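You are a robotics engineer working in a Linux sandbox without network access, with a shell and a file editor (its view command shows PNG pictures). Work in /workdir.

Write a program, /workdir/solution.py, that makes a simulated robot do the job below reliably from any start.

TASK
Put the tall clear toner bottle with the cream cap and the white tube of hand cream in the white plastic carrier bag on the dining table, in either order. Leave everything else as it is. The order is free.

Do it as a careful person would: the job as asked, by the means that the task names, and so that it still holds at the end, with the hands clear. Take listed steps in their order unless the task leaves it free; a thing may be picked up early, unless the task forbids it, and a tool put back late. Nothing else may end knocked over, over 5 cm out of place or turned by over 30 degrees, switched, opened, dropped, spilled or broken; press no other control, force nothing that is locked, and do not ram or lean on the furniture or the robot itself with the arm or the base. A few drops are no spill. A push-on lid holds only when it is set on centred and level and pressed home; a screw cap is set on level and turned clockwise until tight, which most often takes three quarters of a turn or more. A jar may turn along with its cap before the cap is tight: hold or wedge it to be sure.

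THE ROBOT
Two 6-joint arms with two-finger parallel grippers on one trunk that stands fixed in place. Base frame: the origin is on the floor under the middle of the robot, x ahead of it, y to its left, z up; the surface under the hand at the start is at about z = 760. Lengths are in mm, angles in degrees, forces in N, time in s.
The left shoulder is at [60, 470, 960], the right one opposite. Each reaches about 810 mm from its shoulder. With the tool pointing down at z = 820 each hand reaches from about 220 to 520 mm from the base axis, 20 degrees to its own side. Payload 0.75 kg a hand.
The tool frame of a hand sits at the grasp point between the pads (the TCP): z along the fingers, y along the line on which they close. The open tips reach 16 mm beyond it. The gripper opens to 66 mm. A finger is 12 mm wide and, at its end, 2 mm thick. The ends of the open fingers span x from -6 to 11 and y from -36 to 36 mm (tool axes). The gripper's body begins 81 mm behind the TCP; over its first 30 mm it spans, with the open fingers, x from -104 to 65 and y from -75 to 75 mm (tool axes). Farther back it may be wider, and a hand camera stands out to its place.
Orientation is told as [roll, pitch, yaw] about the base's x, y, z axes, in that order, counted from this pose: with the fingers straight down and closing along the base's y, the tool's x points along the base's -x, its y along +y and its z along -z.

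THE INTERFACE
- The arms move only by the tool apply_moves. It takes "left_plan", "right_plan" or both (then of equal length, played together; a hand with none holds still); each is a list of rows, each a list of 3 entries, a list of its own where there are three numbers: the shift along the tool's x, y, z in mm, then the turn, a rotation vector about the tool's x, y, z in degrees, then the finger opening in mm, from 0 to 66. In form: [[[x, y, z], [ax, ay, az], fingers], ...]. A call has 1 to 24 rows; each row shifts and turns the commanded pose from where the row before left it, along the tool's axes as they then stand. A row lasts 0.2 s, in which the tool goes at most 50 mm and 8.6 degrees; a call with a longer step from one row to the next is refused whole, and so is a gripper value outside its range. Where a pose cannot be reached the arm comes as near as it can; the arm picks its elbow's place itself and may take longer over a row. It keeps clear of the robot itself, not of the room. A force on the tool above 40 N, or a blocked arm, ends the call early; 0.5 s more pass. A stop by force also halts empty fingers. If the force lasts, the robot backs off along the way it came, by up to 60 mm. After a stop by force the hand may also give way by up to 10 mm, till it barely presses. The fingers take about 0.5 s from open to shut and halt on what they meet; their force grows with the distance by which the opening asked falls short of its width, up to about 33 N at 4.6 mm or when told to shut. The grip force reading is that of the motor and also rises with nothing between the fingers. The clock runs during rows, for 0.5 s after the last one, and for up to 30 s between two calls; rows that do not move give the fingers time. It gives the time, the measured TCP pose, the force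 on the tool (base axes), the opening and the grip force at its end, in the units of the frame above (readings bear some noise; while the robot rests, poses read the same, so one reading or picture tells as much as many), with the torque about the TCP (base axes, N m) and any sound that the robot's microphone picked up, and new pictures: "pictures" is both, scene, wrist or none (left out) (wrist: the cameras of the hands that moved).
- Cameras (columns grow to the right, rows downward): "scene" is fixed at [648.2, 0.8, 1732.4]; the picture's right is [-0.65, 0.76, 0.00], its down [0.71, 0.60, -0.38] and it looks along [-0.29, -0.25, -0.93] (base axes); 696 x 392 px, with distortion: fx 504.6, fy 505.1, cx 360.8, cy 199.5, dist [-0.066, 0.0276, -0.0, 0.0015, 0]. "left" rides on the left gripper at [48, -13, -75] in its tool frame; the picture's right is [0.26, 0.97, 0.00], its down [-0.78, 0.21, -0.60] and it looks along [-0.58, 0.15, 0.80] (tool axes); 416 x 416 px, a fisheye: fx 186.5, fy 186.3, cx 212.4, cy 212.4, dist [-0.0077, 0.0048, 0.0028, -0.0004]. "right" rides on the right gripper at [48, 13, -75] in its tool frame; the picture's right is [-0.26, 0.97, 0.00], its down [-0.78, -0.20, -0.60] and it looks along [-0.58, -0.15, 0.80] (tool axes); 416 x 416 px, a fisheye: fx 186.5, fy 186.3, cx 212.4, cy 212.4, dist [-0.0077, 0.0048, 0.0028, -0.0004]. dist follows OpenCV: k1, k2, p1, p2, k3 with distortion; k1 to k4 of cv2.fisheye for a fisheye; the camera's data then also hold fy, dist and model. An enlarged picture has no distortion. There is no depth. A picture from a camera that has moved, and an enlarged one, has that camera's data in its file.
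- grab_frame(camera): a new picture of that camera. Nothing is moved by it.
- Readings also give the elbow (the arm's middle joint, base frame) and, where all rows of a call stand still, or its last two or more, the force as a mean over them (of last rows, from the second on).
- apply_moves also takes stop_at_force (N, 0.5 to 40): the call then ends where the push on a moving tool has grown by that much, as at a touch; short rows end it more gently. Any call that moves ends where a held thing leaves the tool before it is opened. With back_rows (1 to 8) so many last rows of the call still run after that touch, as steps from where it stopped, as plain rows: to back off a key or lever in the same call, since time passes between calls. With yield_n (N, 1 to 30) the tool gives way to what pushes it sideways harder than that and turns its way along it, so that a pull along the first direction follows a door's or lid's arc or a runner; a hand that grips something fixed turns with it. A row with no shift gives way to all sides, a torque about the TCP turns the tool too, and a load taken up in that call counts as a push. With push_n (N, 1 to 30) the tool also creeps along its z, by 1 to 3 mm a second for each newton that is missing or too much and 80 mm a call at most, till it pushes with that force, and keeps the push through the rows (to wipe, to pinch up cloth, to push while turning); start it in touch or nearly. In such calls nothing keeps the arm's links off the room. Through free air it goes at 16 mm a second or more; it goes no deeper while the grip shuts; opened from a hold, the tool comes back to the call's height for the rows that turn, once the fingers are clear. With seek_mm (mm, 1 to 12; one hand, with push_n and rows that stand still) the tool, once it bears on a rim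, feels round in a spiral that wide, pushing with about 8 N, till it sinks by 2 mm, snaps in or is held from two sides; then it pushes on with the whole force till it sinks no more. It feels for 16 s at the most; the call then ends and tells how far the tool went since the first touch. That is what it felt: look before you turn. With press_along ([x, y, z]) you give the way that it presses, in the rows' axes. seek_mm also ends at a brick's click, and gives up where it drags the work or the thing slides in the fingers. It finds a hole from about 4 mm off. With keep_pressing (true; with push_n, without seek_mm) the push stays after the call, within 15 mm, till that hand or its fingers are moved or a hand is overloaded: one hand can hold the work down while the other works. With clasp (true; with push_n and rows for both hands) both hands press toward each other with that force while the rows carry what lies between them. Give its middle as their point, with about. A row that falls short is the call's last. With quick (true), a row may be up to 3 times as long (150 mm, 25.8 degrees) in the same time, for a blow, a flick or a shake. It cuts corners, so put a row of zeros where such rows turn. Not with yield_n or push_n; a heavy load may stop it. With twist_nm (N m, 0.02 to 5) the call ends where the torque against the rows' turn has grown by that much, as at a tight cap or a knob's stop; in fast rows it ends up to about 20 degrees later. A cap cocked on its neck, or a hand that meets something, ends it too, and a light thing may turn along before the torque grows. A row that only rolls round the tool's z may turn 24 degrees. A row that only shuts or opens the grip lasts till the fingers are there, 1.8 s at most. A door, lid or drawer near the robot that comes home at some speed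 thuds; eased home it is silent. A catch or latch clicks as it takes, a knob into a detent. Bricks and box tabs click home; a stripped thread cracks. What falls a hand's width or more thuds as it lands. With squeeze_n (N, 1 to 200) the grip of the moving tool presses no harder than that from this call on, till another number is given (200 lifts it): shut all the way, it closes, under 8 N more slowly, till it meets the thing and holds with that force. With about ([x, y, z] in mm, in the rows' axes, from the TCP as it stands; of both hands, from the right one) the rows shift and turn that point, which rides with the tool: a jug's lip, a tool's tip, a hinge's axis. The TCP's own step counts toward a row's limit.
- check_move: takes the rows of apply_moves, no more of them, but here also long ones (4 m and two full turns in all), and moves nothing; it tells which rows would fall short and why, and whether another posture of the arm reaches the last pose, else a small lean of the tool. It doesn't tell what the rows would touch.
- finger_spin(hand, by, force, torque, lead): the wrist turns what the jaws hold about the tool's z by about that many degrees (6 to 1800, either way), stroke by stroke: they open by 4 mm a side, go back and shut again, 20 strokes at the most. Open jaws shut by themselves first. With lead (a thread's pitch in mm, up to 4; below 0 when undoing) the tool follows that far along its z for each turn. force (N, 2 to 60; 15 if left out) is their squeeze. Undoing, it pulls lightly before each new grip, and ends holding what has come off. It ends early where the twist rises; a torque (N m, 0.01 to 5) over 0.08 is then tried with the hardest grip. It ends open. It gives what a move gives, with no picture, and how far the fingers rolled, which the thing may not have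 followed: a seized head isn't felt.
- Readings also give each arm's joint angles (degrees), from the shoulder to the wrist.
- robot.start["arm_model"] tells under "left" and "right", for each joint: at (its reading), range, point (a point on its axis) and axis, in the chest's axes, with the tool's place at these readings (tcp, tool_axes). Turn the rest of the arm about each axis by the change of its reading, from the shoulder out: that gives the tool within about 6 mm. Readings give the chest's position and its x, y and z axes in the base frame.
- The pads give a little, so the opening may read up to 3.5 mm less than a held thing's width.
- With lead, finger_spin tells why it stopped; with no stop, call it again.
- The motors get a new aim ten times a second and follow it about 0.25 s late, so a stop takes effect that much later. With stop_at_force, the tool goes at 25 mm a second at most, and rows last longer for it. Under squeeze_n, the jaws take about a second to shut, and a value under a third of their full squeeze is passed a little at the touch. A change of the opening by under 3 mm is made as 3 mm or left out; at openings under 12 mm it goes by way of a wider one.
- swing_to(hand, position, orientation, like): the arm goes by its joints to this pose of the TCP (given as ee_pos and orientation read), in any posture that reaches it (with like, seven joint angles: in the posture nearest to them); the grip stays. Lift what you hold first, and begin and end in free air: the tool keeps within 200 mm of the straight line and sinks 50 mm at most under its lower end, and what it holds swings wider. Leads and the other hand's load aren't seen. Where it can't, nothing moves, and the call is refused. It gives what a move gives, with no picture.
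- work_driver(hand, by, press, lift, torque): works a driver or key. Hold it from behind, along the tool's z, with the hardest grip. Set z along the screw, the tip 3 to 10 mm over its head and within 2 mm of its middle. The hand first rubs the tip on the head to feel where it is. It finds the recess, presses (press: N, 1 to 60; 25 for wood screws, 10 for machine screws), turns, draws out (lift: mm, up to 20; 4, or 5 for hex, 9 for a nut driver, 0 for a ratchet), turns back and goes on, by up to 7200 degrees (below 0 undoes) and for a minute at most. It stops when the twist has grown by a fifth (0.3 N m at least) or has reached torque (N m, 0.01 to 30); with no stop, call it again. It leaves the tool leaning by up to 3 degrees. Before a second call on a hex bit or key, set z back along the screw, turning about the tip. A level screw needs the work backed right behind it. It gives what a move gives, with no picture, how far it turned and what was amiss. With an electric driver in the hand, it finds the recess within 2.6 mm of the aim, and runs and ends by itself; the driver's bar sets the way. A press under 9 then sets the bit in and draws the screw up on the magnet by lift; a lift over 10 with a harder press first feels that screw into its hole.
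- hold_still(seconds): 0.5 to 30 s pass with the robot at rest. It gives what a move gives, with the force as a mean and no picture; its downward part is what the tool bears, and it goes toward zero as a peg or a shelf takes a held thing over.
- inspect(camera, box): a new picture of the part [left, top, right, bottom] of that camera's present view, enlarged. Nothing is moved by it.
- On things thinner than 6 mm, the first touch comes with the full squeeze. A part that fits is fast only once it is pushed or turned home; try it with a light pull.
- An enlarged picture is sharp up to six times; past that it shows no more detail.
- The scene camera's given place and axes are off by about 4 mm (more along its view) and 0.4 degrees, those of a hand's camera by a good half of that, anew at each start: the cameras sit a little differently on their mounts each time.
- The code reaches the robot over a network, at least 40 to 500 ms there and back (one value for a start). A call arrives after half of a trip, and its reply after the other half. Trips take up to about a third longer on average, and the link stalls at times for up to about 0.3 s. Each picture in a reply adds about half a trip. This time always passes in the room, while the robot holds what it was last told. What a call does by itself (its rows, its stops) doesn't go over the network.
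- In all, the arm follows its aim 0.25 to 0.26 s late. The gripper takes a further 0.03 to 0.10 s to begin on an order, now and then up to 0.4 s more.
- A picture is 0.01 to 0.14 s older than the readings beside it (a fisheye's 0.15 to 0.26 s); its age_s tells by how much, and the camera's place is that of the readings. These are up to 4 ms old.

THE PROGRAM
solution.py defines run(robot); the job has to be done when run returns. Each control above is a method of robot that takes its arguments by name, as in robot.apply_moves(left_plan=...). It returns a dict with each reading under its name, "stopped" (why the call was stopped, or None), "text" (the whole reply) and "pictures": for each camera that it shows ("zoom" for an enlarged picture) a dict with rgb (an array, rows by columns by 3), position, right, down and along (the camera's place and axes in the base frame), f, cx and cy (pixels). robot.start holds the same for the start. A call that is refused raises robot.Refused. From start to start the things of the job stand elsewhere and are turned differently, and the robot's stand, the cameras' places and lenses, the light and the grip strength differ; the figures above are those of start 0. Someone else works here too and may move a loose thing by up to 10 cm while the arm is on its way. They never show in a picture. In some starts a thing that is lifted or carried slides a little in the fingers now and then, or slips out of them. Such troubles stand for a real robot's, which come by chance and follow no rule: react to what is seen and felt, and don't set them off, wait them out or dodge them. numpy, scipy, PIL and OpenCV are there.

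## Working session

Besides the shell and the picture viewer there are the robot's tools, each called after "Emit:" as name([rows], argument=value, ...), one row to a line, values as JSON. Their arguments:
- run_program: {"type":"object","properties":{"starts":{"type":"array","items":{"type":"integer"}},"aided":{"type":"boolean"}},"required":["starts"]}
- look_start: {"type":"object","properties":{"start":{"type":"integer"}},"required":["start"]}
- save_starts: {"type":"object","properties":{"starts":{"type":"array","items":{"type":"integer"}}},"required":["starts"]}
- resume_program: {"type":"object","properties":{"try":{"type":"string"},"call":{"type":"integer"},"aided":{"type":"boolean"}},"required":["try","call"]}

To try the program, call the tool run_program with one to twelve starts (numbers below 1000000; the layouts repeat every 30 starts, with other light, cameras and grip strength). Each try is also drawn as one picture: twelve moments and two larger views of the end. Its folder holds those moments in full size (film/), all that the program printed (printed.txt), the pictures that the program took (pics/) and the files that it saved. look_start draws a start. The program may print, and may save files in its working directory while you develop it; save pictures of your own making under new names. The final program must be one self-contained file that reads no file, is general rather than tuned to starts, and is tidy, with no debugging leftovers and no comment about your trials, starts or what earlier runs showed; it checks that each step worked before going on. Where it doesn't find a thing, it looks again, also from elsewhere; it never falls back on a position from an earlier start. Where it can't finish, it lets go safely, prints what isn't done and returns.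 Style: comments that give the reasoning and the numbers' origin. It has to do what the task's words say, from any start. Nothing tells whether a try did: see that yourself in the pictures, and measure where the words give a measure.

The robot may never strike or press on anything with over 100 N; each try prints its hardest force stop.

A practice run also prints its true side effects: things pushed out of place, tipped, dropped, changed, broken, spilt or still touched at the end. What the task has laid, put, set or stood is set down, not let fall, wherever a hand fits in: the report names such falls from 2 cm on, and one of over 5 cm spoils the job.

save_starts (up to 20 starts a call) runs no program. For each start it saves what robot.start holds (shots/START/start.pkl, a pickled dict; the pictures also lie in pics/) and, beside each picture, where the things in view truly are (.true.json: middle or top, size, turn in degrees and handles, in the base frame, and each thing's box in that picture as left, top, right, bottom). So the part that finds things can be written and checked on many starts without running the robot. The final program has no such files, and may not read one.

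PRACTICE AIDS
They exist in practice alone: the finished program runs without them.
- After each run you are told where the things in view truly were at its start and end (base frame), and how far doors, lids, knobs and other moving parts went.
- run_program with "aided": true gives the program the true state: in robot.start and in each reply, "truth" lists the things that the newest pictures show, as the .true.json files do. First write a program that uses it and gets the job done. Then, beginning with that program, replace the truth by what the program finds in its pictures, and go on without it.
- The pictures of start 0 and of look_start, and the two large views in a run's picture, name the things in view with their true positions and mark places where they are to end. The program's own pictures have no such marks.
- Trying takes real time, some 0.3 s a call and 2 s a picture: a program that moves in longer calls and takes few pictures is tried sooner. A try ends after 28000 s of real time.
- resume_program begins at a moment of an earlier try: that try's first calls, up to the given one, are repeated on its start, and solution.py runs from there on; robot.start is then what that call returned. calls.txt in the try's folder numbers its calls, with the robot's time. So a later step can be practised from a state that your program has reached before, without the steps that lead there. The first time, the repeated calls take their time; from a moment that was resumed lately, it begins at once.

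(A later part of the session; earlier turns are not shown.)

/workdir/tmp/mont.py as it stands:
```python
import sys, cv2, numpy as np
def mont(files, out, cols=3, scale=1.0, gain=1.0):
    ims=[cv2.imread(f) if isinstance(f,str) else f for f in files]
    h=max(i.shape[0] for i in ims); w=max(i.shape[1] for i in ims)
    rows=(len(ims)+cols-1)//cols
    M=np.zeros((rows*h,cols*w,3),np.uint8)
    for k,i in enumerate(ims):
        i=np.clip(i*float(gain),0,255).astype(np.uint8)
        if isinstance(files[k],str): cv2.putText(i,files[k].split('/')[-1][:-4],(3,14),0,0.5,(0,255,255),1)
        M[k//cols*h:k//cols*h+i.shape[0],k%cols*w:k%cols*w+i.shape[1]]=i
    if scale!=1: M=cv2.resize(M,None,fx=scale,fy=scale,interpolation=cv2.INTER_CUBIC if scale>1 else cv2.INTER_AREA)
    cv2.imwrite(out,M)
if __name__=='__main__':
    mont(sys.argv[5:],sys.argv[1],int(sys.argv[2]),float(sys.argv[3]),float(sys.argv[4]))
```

Emit:
run_program(starts=[7,10,17], aided=true)

```text
start 7: the program ran to its end; ended at 115 s after 68 calls; force stops 0; side effects: none; picture: runs/009_start7/film.png
truly, at the start (base frame, mm): toner bottle middle [281.0, 61.0, 859.0], turned 90.0 degrees; plastic carrier bag middle [644.0, -297.0, 806.0]; hand cream tube middle [357.0, -64.0, 830.0], turned -115.0 degrees; toner bottle cap middle [281.0, 61.0, 953.0], turned 90.0 degrees
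truly, at the end (base frame, mm): toner bottle middle [607.0, -257.0, 784.0], turned 13.0 degrees; plastic carrier bag middle [637.0, -274.0, 796.0]; hand cream tube middle [543.0, -280.0, 773.0], turned -173.0 degrees
 358.  859.] tilt 0 yaw 90.0 | hand [-101.   17.  773.] tilt 98 yaw -173.0 off [ 1.   2.  -0.4]
back 0 [ 0.9 -0.1  2.5] t 77.7 w 65.9 bag [ -8.  23. 797.] 852.0 | tone [-360.  359.  859.] tilt 2 yaw 88.0 | hand [-101.   17.  773.] tilt 98 yaw -173.0 off [ 0.1  2.1 -2.9]
closed t 80.0 w 43.5 bag [ -8.  23. 797.] 852.0 | tone [-354.  352.  860.] tilt 6 yaw 87.0 | hand [-101.   17.  773.] tilt 98 yaw -173.0 off [-0.1  1.6 -1.4]
lifted t 82.7 w 43.5 bag [ -8.  23. 797.] 852.0 | tone [-356.  353.  899.] tilt 5 yaw 87.0 | hand [-101.   17.  773.] tilt 98 yaw -173.0 off [ 0.6  4.1 26.8]
lean 31.892262921374957 [12.6 38.4 47.7 -8.7 81.  77.4] [ 9.  52.9 64.4 36.5 57.3 60.3]
over t 91.6 w 42.8 bag [ -8.  23. 797.] 852.0 | tone [-25. -50. 975.] tilt 50 yaw -21.0 | hand [-101.   17.  773.] tilt 98 yaw -173.0 off [-0.  -2.3 -3.5]
station [ 0.4  0.4 -4.7] t 92.5 w 42.8 bag [ -8.  23. 797.] 852.0 | tone [-25. -52. 967.] tilt 50 yaw -22.0 | hand [-101.   17.  773.] tilt 98 yaw -173.0 off [-0.5 -2.8  1.2]
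station [-0.3 -1.8  3.7] t 94.7 w 42.8 bag [ -8.  23. 797.] 852.0 | tone [-27. -45. 869.] tilt 50 yaw -23.0 | hand [-101.   17.  773.] tilt 98 yaw -173.0 off [-0.1 -1.  -2.5]
station [-0.   2.2 -1.6] t 97.1 w 42.8 bag [ -8.  23. 797.] 852.0 | tone [-31.  -6. 847.] tilt 60 yaw -17.0 | hand [-101.   17.  773.] tilt 98 yaw -173.0 off [ 2.6 -2.2  3.6]
station [ 0.1  0.8 -2. ] t 99.5 w 42.8 bag [ -7.  23. 797.] 853.0 | tone [-36.  26. 833.] tilt 68 yaw -11.0 | hand [-101.   17.  773.] tilt 98 yaw -173.0 off [ 0.  -1.  -0.5]
station [-0.4  1.5  2.6] t 100.8 w 42.8 bag [ -7.  23. 797.] 858.0 | tone [-39.  47. 823.] tilt 75 yaw -4.0 | hand [-101.   17.  773.] tilt 98 yaw -173.0 off [ 0.4 -2.4 -3.1]
station [-0.6  0.5 -2.2] t 102.5 w 42.8 bag [ -7.  23. 797.] 852.0 | tone [-36.  41. 795.] tilt 89 yaw 11.0 | hand [-101.   17.  773.] tilt 98 yaw -173.0 off [ 1.  -3.  -0.9]
open t 105.0 w 56.8 bag [ -7.  23. 796.] 853.0 | tone [-36.  40. 784.] tilt 90 yaw 13.0 | hand [-101.   17.  773.] tilt 99 yaw -173.0 off [ 1.  -3.4 -0.9]
out t 107.9 w 56.8 bag [ -7.  23. 796.] 853.0 | tone [-37.  40. 784.] tilt 90 yaw 13.0 | hand [-101.   17.  773.] tilt 99 yaw -173.0 off [ 5.3 -3.4 22.4]
out t 109.8 w 56.8 bag [ -7.  23. 796.] 853.0 | tone [-37.  40. 784.] tilt 90 yaw 13.0 | hand [-101.   17.  773.] tilt 99 yaw -173.0 off [ 1.8 -3.  24.9]
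parked t 114.1 w 56.8 bag [ -7.  23. 796.] 853.0 | tone [-37.  40. 784.] tilt 90 yaw 13.0 | hand [-101.   17.  773.] tilt 99 yaw -173.0 off [-4.6 -0.9  5. ]

start 10: the program ran to its end; ended at 104 s after 64 calls; force stops 0; side effects: none; picture: runs/009_start10/film.png
truly, at the start (base frame, mm): toner bottle middle [257.0, 5.0, 859.0], turned 69.0 degrees; plastic carrier bag middle [644.0, -297.0, 806.0]; hand cream tube middle [464.0, 71.0, 830.0], turned 121.0 degrees; toner bottle cap middle [257.0, 5.0, 953.0], turned 69.0 degrees
truly, at the end (base frame, mm): toner bottle middle [576.0, -252.0, 783.0], turned 8.0 degrees; plastic carrier bag middle [617.0, -284.0, 794.0]; hand cream tube middle [522.0, -283.0, 773.0], turned -3.0 degrees
truly, parts that move: wipe pack lid turns from 0 (shut) to 160 (open) degrees: -0 at the start, -0 to -0 on the way, -0 at the end
9.7 w 65.6 bag [-19.   0. 795.] 846.0 | tone [-387.  302.  859.] tilt 0 yaw 69.0 | hand [-104.    8.  773.] tilt 99 yaw 12.0 off [0.9 2.8 0.7]
back 0 [1.2 1.2 0.7] t 72.7 w 65.6 bag [-19.   0. 795.] 846.0 | tone [-387.  302.  859.] tilt 0 yaw 71.0 | hand [-104.    8.  773.] tilt 99 yaw 12.0 off [-2.8  0.2 -5.7]
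closed t 74.3 w 43.0 bag [-19.   0. 795.] 846.0 | tone [-395.  305.  860.] tilt 4 yaw 71.0 | hand [-104.    8.  773.] tilt 99 yaw 12.0 off [-2.7  0.2 -5.4]
lifted t 76.5 w 43.0 bag [-19.   0. 795.] 846.0 | tone [-397.  304.  898.] tilt 5 yaw 71.0 | hand [-104.    8.  773.] tilt 99 yaw 12.0 off [ 2.1  4.3 21.1]
lean 29.68184626169312 [12.9 37.9 48.5 -9.9 87.3 93.6] [ 9.2 51.5 67.1 34.  60.7 75.9]
over t 85.2 w 43.0 bag [-19.   0. 795.] 846.0 | tone [-43. -51. 971.] tilt 46 yaw -69.0 | hand [-104.    8.  773.] tilt 99 yaw 12.0 off [ 0.3 -0.2 -4.9]
station [ 0.1 -0.7 -2.2] t 86.0 w 42.8 bag [-19.   0. 795.] 846.0 | tone [-42. -52. 964.] tilt 46 yaw -70.0 | hand [-104.    8.  773.] tilt 99 yaw 12.0 off [ 0.2  0.4 -2.7]
station [0.  0.5 2.2] t 88.0 w 42.8 bag [-19.   0. 795.] 846.0 | tone [-44. -41. 863.] tilt 46 yaw -69.0 | hand [-104.    8.  773.] tilt 99 yaw 12.0 off [ 0.1 -0.1 -5. ]
station [ 0.1 -0.1  0.6] t 89.3 w 42.8 bag [-18.   0. 795.] 846.0 | tone [-51.  -6. 841.] tilt 55 yaw -68.0 | hand [-104.    8.  773.] tilt 99 yaw 12.0 off [ 0.   0.  -5.6]
station [-0.5 -1.4 -1.5] t 90.5 w 43.0 bag [-17.   0. 796.] 850.0 | tone [-58.  27. 823.] tilt 64 yaw -67.0 | hand [-104.    8.  773.] tilt 99 yaw 12.0 off [ 0.5  1.4 -4. ]
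station [ 0.5  0.9 -0.2] t 91.7 w 43.0 bag [-14.  22. 796.] 849.0 | tone [-62.  51. 810.] tilt 74 yaw -60.0 | hand [-100.   18.  773.] tilt 99 yaw 16.0 off [ 0.1  0.5 -3.8]
station [2.2 2.1 1.6] t 93.1 w 43.0 bag [-18.  20. 795.] 848.0 | tone [-62.  50. 787.] tilt 88 yaw -9.0 | hand [-110.   17.  773.] tilt 99 yaw 7.0 off [-2.1 -1.6 -5.5]
open t 94.7 w 57.0 bag [-22.  19. 795.] 847.0 | tone [-65.  48. 783.] tilt 90 yaw 10.0 | hand [-117.   17.  773.] tilt 99 yaw 0.0 off [-1.5 -1.3 -4.5]
out t 97.4 w 57.0 bag [-27.  13. 794.] 846.0 | tone [-68.  45. 783.] tilt 90 yaw 8.0 | hand [-122.   14.  773.] tilt 99 yaw -3.0 off [ 7.5  0.7 21.1]
out t 99.2 w 57.0 bag [-27.  13. 794.] 846.0 | tone [-68.  45. 783.] tilt 90 yaw 8.0 | hand [-122.   14.  773.] tilt 99 yaw -3.0 off [ 3.4 -1.4 21. ]
parked t 104.0 w 57.0 bag [-27.  13. 794.] 846.0 | tone [-68.  45. 783.] tilt 90 yaw 8.0 | hand [-122.   14.  773.] tilt 99 yaw -3.0 off [-4.   0.8  2.6]

start 17: the program crashed; ended at 78 s after 48 calls; force stops 0; side effects: none; picture: runs/009_start17/film.png
truly, at the start (base frame, mm): toner bottle middle [219.0, 11.0, 859.0], turned -85.0 degrees; plastic carrier bag middle [644.0, -297.0, 806.0]; hand cream tube middle [532.0, 81.0, 830.0], turned -93.0 degrees; toner bottle cap middle [219.0, 11.0, 953.0], turned -85.0 degrees
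truly, at the end (base frame, mm): toner bottle middle [512.0, 60.0, 784.0], turned 171.0 degrees; plastic carrier bag middle [641.0, -294.0, 803.0]; hand cream tube middle [560.0, 90.0, 830.0], turned -109.0 degrees; toner bottle cap middle [527.0, 153.0, 784.0], turned 171.0 degrees
 t 47.2 w 0.0 bag [ -1.   3. 804.] 858.0 | tone [-425.  308.  859.] tilt 0 yaw -85.0 | hand [-86. 387. 830.] tilt 0 yaw -108.0 off [ 1.5 -1.8 14.1]
station [-2.4 -1.  -0.7] t 48.4 w 0.0 bag [ -1.   3. 804.] 857.0 | tone [-425.  308.  859.] tilt 0 yaw -85.0 | hand [-86. 387. 830.] tilt 0 yaw -108.0 off [ 3.9 -0.8 14.8]
open t 50.1 w 14.0 bag [ -2.   3. 804.] 857.0 | tone [-425.  308.  859.] tilt 0 yaw -85.0 | hand [-86. 387. 830.] tilt 0 yaw -108.0 off [ 4.3 -0.7 14.7]
out t 51.7 w 14.0 bag [ -3.   3. 803.] 856.0 | tone [-425.  308.  859.] tilt 0 yaw -85.0 | hand [-86. 387. 830.] tilt 0 yaw -108.0 off [ 6.4 -0.6 22.5]
out t 53.6 w 14.0 bag [ -3.   3. 803.] 856.0 | tone [-425.  308.  859.] tilt 0 yaw -85.0 | hand [-86. 387. 830.] tilt 0 yaw -108.0 off [ 2.4 -0.9 21.2]
parked t 59.3 w 14.0 bag [ -3.   3. 803.] 856.0 | tone [-425.  308.  859.] tilt 0 yaw -85.0 | hand [-86. 387. 830.] tilt 0 yaw -108.0 off [-1.3  2.   1.7]
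toner bottle cost 0.5161312528862633 th 59.99999999999999 [220.1  14.3 883. ] tw 71.7082008592676 [ 71.7  19.5 123.5   0.  -23.1  -0. ]
back 90 [-1.   0.6 -0.4] t 69.4 w 65.6 bag [ -3.   3. 803.] 856.0 | tone [-425.  308.  859.] tilt 0 yaw -85.0 | hand [-86. 387. 830.] tilt 0 yaw -108.0 off [-1.5 -0.3 -7.8]
back 45 [0.9 1.4 0.6] t 71.7 w 65.6 bag [ -3.   3. 803.] 856.0 | tone [-424.  316.  860.] tilt 5 yaw -85.0 | hand [-86. 387. 830.] tilt 0 yaw -108.0 off [ 0.9  4.3 -1.5]
back 0 [1.2 1.2 0.5] t 73.1 w 65.6 bag [ -3.   3. 803.] 856.0 | tone [-398.  411.  799.] tilt 81 yaw -17.0 | hand [-86. 387. 830.] tilt 0 yaw -108.0 off [-0.4  3.1 -2. ]
closed t 75.0 w 0.0 bag [ -3.   3. 803.] 856.0 | tone [-157.  361.  784.] tilt 90 yaw 170.0 | hand [-86. 387. 830.] tilt 0 yaw -108.0 off [-1.1  2.2 -2.3]
lifted t 77.3 w 0.0 bag [ -3.   3. 803.] 856.0 | tone [-132.  357.  784.] tilt 90 yaw 171.0 | hand [-84. 387. 830.] tilt 0 yaw -109.0 off [ 0.   3.5 16.4]
Traceback (most recent call last):
  File "solution.py", line 449, in run
    e.do(TUBE, [BOTTLE]); e.do(BOTTLE, [])
                          ~~~~^^^^^^^^^^^^
  File "solution.py", line 435, in do
    print('lean', np.degrees(np.arccos(-way[-1][2, 2])), arm.solve(way[0]), arm.solve(way[-1]))
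                                        ~~~^^^^
TypeError: 'NoneType' object is not subscriptable
```

```bash
cd /workdir; for s in 7 10 17; do cut -c1-200 runs/009_start$s/printed.txt | head -19; echo; done; python3 tmp/mont.py tmp/a.png 2 1.3 1.2 $(ls runs/009_start{7,10}/pics/*_zoom.png); python3 tmp/mont.py tmp/b.png 6 0.8 1.0 $(ls runs/009_start7/pics/*_right.png | tail -12)  $(ls runs/009_start10/pics/*_right.png | tail -12) $(ls runs/009_start17/pics/*_right.png | tail -10)
```

```text
hand cream tube cost 0.529588025108372 th 59.99999999999999 [359.  -61.2 853. ] tw 11.1889487461226 [ 53.8  24.3 124.4   0.  -28.6   0. ]
back 90 [-1.3  1.3 -0.1] t 19.7 w 65.9 bag [  0.   0. 806.] 860.0 | tone [-363.  358.  859.] tilt 0 yaw 90.0 | hand [-287.  233.  830.] tilt 0 yaw -115.0 off [-0.8 -3.  -6.6]
back 45 [0.2 1.  0. ] t 22.4 w 65.9 bag [  0.   0. 806.] 860.0 | tone [-363.  358.  859.] tilt 0 yaw 90.0 | hand [-287.  233.  830.] tilt 0 yaw -115.0 off [ 1.9  2.7 -1.3]
back 0 [1.2 0.1 2.6] t 24.1 w 65.9 bag [  0.   0. 806.] 860.0 | tone [-363.  358.  859.] tilt 0 yaw 90.0 | hand [-287.  233.  830.] tilt 0 yaw -115.0 off [ 0.8  2.6 -3.9]
closed t 28.2 w 20.5 bag [  0.   0. 806.] 860.0 | tone [-363.  358.  859.] tilt 0 yaw 90.0 | hand [-277.  227.  830.] tilt 0 yaw -132.0 off [ 1.3  0.9 -2.8]
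lifted t 30.8 w 20.5 bag [  0.   0. 806.] 860.0 | tone [-363.  358.  859.] tilt 0 yaw 90.0 | hand [-278.  224.  864.] tilt 0 yaw -132.0 off [ 2.5  3.5 16.7]
lean 25.89954837808073 [13.9 39.  52.1 -5.1 89.2 94.2] [ 8.6 50.3 67.6 28.6 65.7 75.9]
over t 40.0 w 20.1 bag [  0.   0. 806.] 860.0 | tone [-363.  358.  859.] tilt 0 yaw 90.0 | hand [-67. -34. 923.] tilt 50 yaw 96.0 off [ 0.3 -2.4 11.3]
station [ 0.4 -0.2  0.9] t 41.9 w 20.1 bag [  0.   0. 806.] 860.0 | tone [-363.  358.  859.] tilt 0 yaw 90.0 | hand [-66. -37. 934.] tilt 45 yaw 98.0 off [ 0.4 -2.8 20.8]
station [-2.1  0.1 -3.7] t 45.5 w 19.9 bag [  0.   0. 805.] 859.0 | tone [-363.  358.  859.] tilt 0 yaw 90.0 | hand [-70. -26. 829.] tilt 44 yaw 97.0 off [1.6 0.6 0.2]
station [ 0.6  1.2 -0.7] t 47.8 w 19.9 bag [  0.  -1. 805.] 859.0 | tone [-363.  358.  859.] tilt 0 yaw 90.0 | hand [-70.   0. 816.] tilt 55 yaw 96.0 off [-1.3 -4.1 -3.8]
station [-0.3 -1.1  0.8] t 49.2 w 19.9 bag [ -5.  20. 804.] 858.0 | tone [-363.  358.  859.] tilt 0 yaw 90.0 | hand [-74.  18. 805.] tilt 67 yaw 97.0 off [-0.9 -2.9 -4.7]
station [-2.3 -0.7 -3.9] t 51.2 w 19.0 bag [ -5.  32. 801.] 855.0 | tone [-363.  358.  859.] tilt 0 yaw 90.0 | hand [-74.  24. 787.] tilt 84 yaw 91.0 off [ 1.4 -2.3 -0.8]
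open t 53.1 w 33.1 bag [ -7.  30. 801.] 855.0 | tone [-363.  358.  859.] tilt 0 yaw 90.0 | hand [-80.  23. 785.] tilt 86 yaw 169.0 off [ 1.2 -2.4 -0.6]
out t 56.0 w 33.1 bag [ -9.  22. 799.] 852.0 | tone [-363.  358.  859.] tilt 0 yaw 90.0 | hand [-102.   17.  774.] tilt 98 yaw -173.0 off [ 6.4 -1.7 23.6]
out t 57.9 w 33.1 bag [ -8.  23. 797.] 852.0 | tone [-363.  358.  859.] tilt 0 yaw 90.0 | hand [-101.   17.  773.] tilt 98 yaw -173.0 off [ 2.4 -2.5 23.4]
parked t 63.1 w 33.1 bag [ -8.  23. 797.] 852.0 | tone [-363.  358.  859.] tilt 0 yaw 90.0 | hand [-101.   17.  773.] tilt 98 yaw -173.0 off [-5.2  1.5  4.4]
toner bottle cost 0.33333333333333426 th 59.99999999999999 [282.3  64.2 883. ] tw 67.39775580004753 [ 67.4  28.3 107.    0.  -15.3  -0. ]
back 90 [-1.5  1.2 -0.3] t 73.3 w 65.9 bag [ -8.  23. 797.] 852.0 | tone [-363.  358.  859.] tilt 0 yaw 90.0 | hand [-101.   17.  773.] tilt 98 yaw -173.0 off [-1.9 -0.3 -6.8]

hand cream tube cost 0.9150285513411428 th 75.00000000000001 [466.3  74.1 814. ] tw 67.7442975957081 [ 53.3  55.   81.6   0.  -31.6  -0. ]
back 90 [-0.2  1.2 -1.2] t 21.0 w 66.0 bag [  0.   0. 806.] 860.0 | tone [-387.  302.  859.] tilt 0 yaw 69.0 | hand [-180.  368.  830.] tilt 0 yaw 121.0 off [ 0.2  0.6 -2.6]
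back 45 [-0.2  0.3  0.4] t 22.6 w 66.0 bag [  0.   0. 806.] 860.0 | tone [-387.  302.  859.] tilt 0 yaw 69.0 | hand [-180.  368.  830.] tilt 0 yaw 121.0 off [ 0.4  0.2 -3. ]
back 0 [-0.5 -0.6  0.1] t 23.9 w 66.0 bag [  0.   0. 806.] 860.0 | tone [-387.  302.  859.] tilt 0 yaw 69.0 | hand [-177.  381.  830.] tilt 0 yaw 140.0 off [ 0.9  0.8 -3.1]
closed t 25.9 w 44.9 bag [  0.   0. 806.] 860.0 | tone [-387.  302.  859.] tilt 0 yaw 69.0 | hand [-184.  386.  830.] tilt 0 yaw 139.0 off [-0.4  0.  -2.5]
lifted t 28.1 w 44.9 bag [  0.   0. 806.] 860.0 | tone [-387.  302.  859.] tilt 0 yaw 69.0 | hand [-185.  384.  870.] tilt 1 yaw 139.0 off [ 0.7  2.9 26.2]
lean 11.299785139977123 [ 24.   36.2  61.8 -19.1  87.1 105.8] [18.6 43.7 75.3 12.9 59.9 92.1]
over t 38.7 w 44.9 bag [  0.   0. 806.] 860.0 | tone [-387.  302.  859.] tilt 0 yaw 69.0 | hand [-90. -40. 950.] tilt 53 yaw 6.0 off [-1.5 -1.3 -6.2]
station [-0.4  0.  -0.4] t 39.7 w 44.9 bag [  0.   0. 806.] 860.0 | tone [-387.  302.  859.] tilt 0 yaw 69.0 | hand [-91. -41. 943.] tilt 53 yaw 6.0 off [-1.1 -1.4 -5.9]
station [-0.7  0.5  0. ] t 41.7 w 44.9 bag [ -4.  -1. 803.] 856.0 | tone [-387.  302.  859.] tilt 0 yaw 69.0 | hand [-93. -31. 843.] tilt 53 yaw 6.0 off [-0.5 -1.9 -5.9]
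station [ 1.1  0.6 -0.4] t 43.0 w 44.9 bag [-12.   2. 801.] 855.0 | tone [-387.  302.  859.] tilt 0 yaw 69.0 | hand [-96.  -8. 823.] tilt 62 yaw 8.0 off [-1.6 -2.4 -5.5]
station [-0.5 -0.4  0.5] t 44.2 w 44.9 bag [-15.   3. 800.] 855.0 | tone [-387.  302.  859.] tilt 0 yaw 69.0 | hand [-102.   11.  808.] tilt 72 yaw 8.0 off [-1.1 -2.  -5.9]
station [0.7 0.  0.4] t 45.4 w 44.5 bag [-16.   3. 798.] 847.0 | tone [-387.  302.  859.] tilt 0 yaw 69.0 | hand [-101.   13.  789.] tilt 82 yaw 11.0 off [-1.9 -2.1 -6.4]
open t 47.3 w 58.7 bag [-18.   0. 795.] 846.0 | tone [-387.  302.  859.] tilt 0 yaw 69.0 | hand [-103.    9.  773.] tilt 99 yaw 13.0 off [-1.8 -2.  -5.5]
out t 50.0 w 58.7 bag [-19.   0. 795.] 846.0 | tone [-387.  302.  859.] tilt 0 yaw 69.0 | hand [-104.    8.  773.] tilt 99 yaw 12.0 off [ 5.4  1.2 19.7]
out t 51.9 w 58.7 bag [-19.   0. 795.] 846.0 | tone [-387.  302.  859.] tilt 0 yaw 69.0 | hand [-104.    8.  773.] tilt 99 yaw 12.0 off [ 2.4 -2.8 20. ]
parked t 57.6 w 58.7 bag [-19.   0. 795.] 846.0 | tone [-387.  302.  859.] tilt 0 yaw 69.0 | hand [-104.    8.  773.] tilt 99 yaw 12.0 off [-3.6  0.4  3.3]
toner bottle cost 0.5161312528862633 th 59.99999999999999 [258.3   8.2 883. ] tw 67.48470648346766 [ 67.5  20.5 121.7   0.  -22.2   0. ]
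back 90 [-1.3  0.3 -0.4] t 67.3 w 65.6 bag [-19.   0. 795.] 846.0 | tone [-387.  302.  859.] tilt 0 yaw 69.0 | hand [-104.    8.  773.] tilt 99 yaw 12.0 off [-2.3  1.7 -6.2]

hand cream tube cost 0.3030517636091875 th 75.00000000000001 [534.5  83.9 814. ] tw 37.59358242729806 [ 49.4  63.   63.3   0.  -21.3  -0. ]
back 90 [ 2.1 -0.6 -1.3] t 18.7 w 66.0 bag [  0.   0. 806.] 860.0 | tone [-425.  308.  859.] tilt 0 yaw -85.0 | hand [-112.  378.  830.] tilt 0 yaw -93.0 off [ 1.1  4.3 -1.7]
back 45 [-0.4  2.6 -1. ] t 20.1 w 66.0 bag [  0.   0. 806.] 860.0 | tone [-425.  308.  859.] tilt 0 yaw -85.0 | hand [-112.  378.  830.] tilt 0 yaw -93.0 off [ 1.5  1.8 -0.7]
back 0 [ 1.   2.3 -1.1] t 21.9 w 66.0 bag [  0.   0. 806.] 860.0 | tone [-425.  308.  859.] tilt 0 yaw -85.0 | hand [-86. 388. 830.] tilt 0 yaw -110.0 off [ 0.5 -0.5  0.4]
closed t 25.2 w 0.0 bag [  0.   0. 806.] 860.0 | tone [-425.  308.  859.] tilt 0 yaw -85.0 | hand [-86. 388. 830.] tilt 0 yaw -110.0 off [-1.1  0.8  1.8]
lifted t 27.7 w 0.0 bag [  0.   0. 806.] 860.0 | tone [-425.  308.  859.] tilt 0 yaw -85.0 | hand [-86. 388. 830.] tilt 0 yaw -110.0 off [ 1.6  1.2 29.3]
lean 11.397596356050888 [ 24.1  43.5  47.2 -19.   94.  103.8] [18.4 47.9 64.9 12.4 66.  93.8]
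over t 39.0 w 0.0 bag [  0.   0. 806.] 860.0 | tone [-425.  308.  859.] tilt 0 yaw -85.0 | hand [-86. 387. 830.] tilt 0 yaw -108.0 off [-0.6 -2.7 -8.2]
station [-1.   1.4 -2.9] t 39.9 w 0.0 bag [  0.   0. 806.] 860.0 | tone [-425.  308.  859.] tilt 0 yaw -85.0 | hand [-86. 387. 830.] tilt 0 yaw -108.0 off [ 0.4 -4.1 -5.3]
station [ 3.3 -1.9  1.6] t 41.9 w 0.0 bag [  0.   0. 806.] 860.0 | tone [-425.  308.  859.] tilt 0 yaw -85.0 | hand [-86. 387. 830.] tilt 0 yaw -108.0 off [-2.9 -2.2 -6.9]
station [-2.1 -2.  -9.2] t 45.0 w 0.0 bag [  0.   0. 805.] 860.0 | tone [-425.  308.  859.] tilt 0 yaw -85.0 | hand [-86. 387. 830.] tilt 0 yaw -108.0 off [ 4.5  1.7 20.8]
station [0.6 0.7 2.7] t 47.2 w 0.0 bag [ -1.   3. 804.] 858.0 | tone [-425.  308.  859.] tilt 0 yaw -85.0 | hand [-86. 387. 830.] tilt 0 yaw -108.0 off [ 1.5 -1.8 14.1]
station [-2.4 -1.  -0.7] t 48.4 w 0.0 bag [ -1.   3. 804.] 857.0 | tone [-425.  308.  859.] tilt 0 yaw -85.0 | hand [-86. 387. 830.] tilt 0 yaw -108.0 off [ 3.9 -0.8 14.8]
open t 50.1 w 14.0 bag [ -2.   3. 804.] 857.0 | tone [-425.  308.  859.] tilt 0 yaw -85.0 | hand [-86. 387. 830.] tilt 0 yaw -108.0 off [ 4.3 -0.7 14.7]
out t 51.7 w 14.0 bag [ -3.   3. 803.] 856.0 | tone [-425.  308.  859.] tilt 0 yaw -85.0 | hand [-86. 387. 830.] tilt 0 yaw -108.0 off [ 6.4 -0.6 22.5]
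out t 53.6 w 14.0 bag [ -3.   3. 803.] 856.0 | tone [-425.  308.  859.] tilt 0 yaw -85.0 | hand [-86. 387. 830.] tilt 0 yaw -108.0 off [ 2.4 -0.9 21.2]
parked t 59.3 w 14.0 bag [ -3.   3. 803.] 856.0 | tone [-425.  308.  859.] tilt 0 yaw -85.0 | hand [-86. 387. 830.] tilt 0 yaw -108.0 off [-1.3  2.   1.7]
toner bottle cost 0.5161312528862633 th 59.99999999999999 [220.1  14.3 883. ] tw 71.7082008592676 [ 71.7  19.5 123.5   0.  -23.1  -0. ]
back 90 [-1.   0.6 -0.4] t 69.4 w 65.6 bag [ -3.   3. 803.] 856.0 | tone [-425.  308.  859.] tilt 0 yaw -85.0 | hand [-86. 387. 830.] tilt 0 yaw -108.0 off [-1.5 -0.3 -7.8]
```

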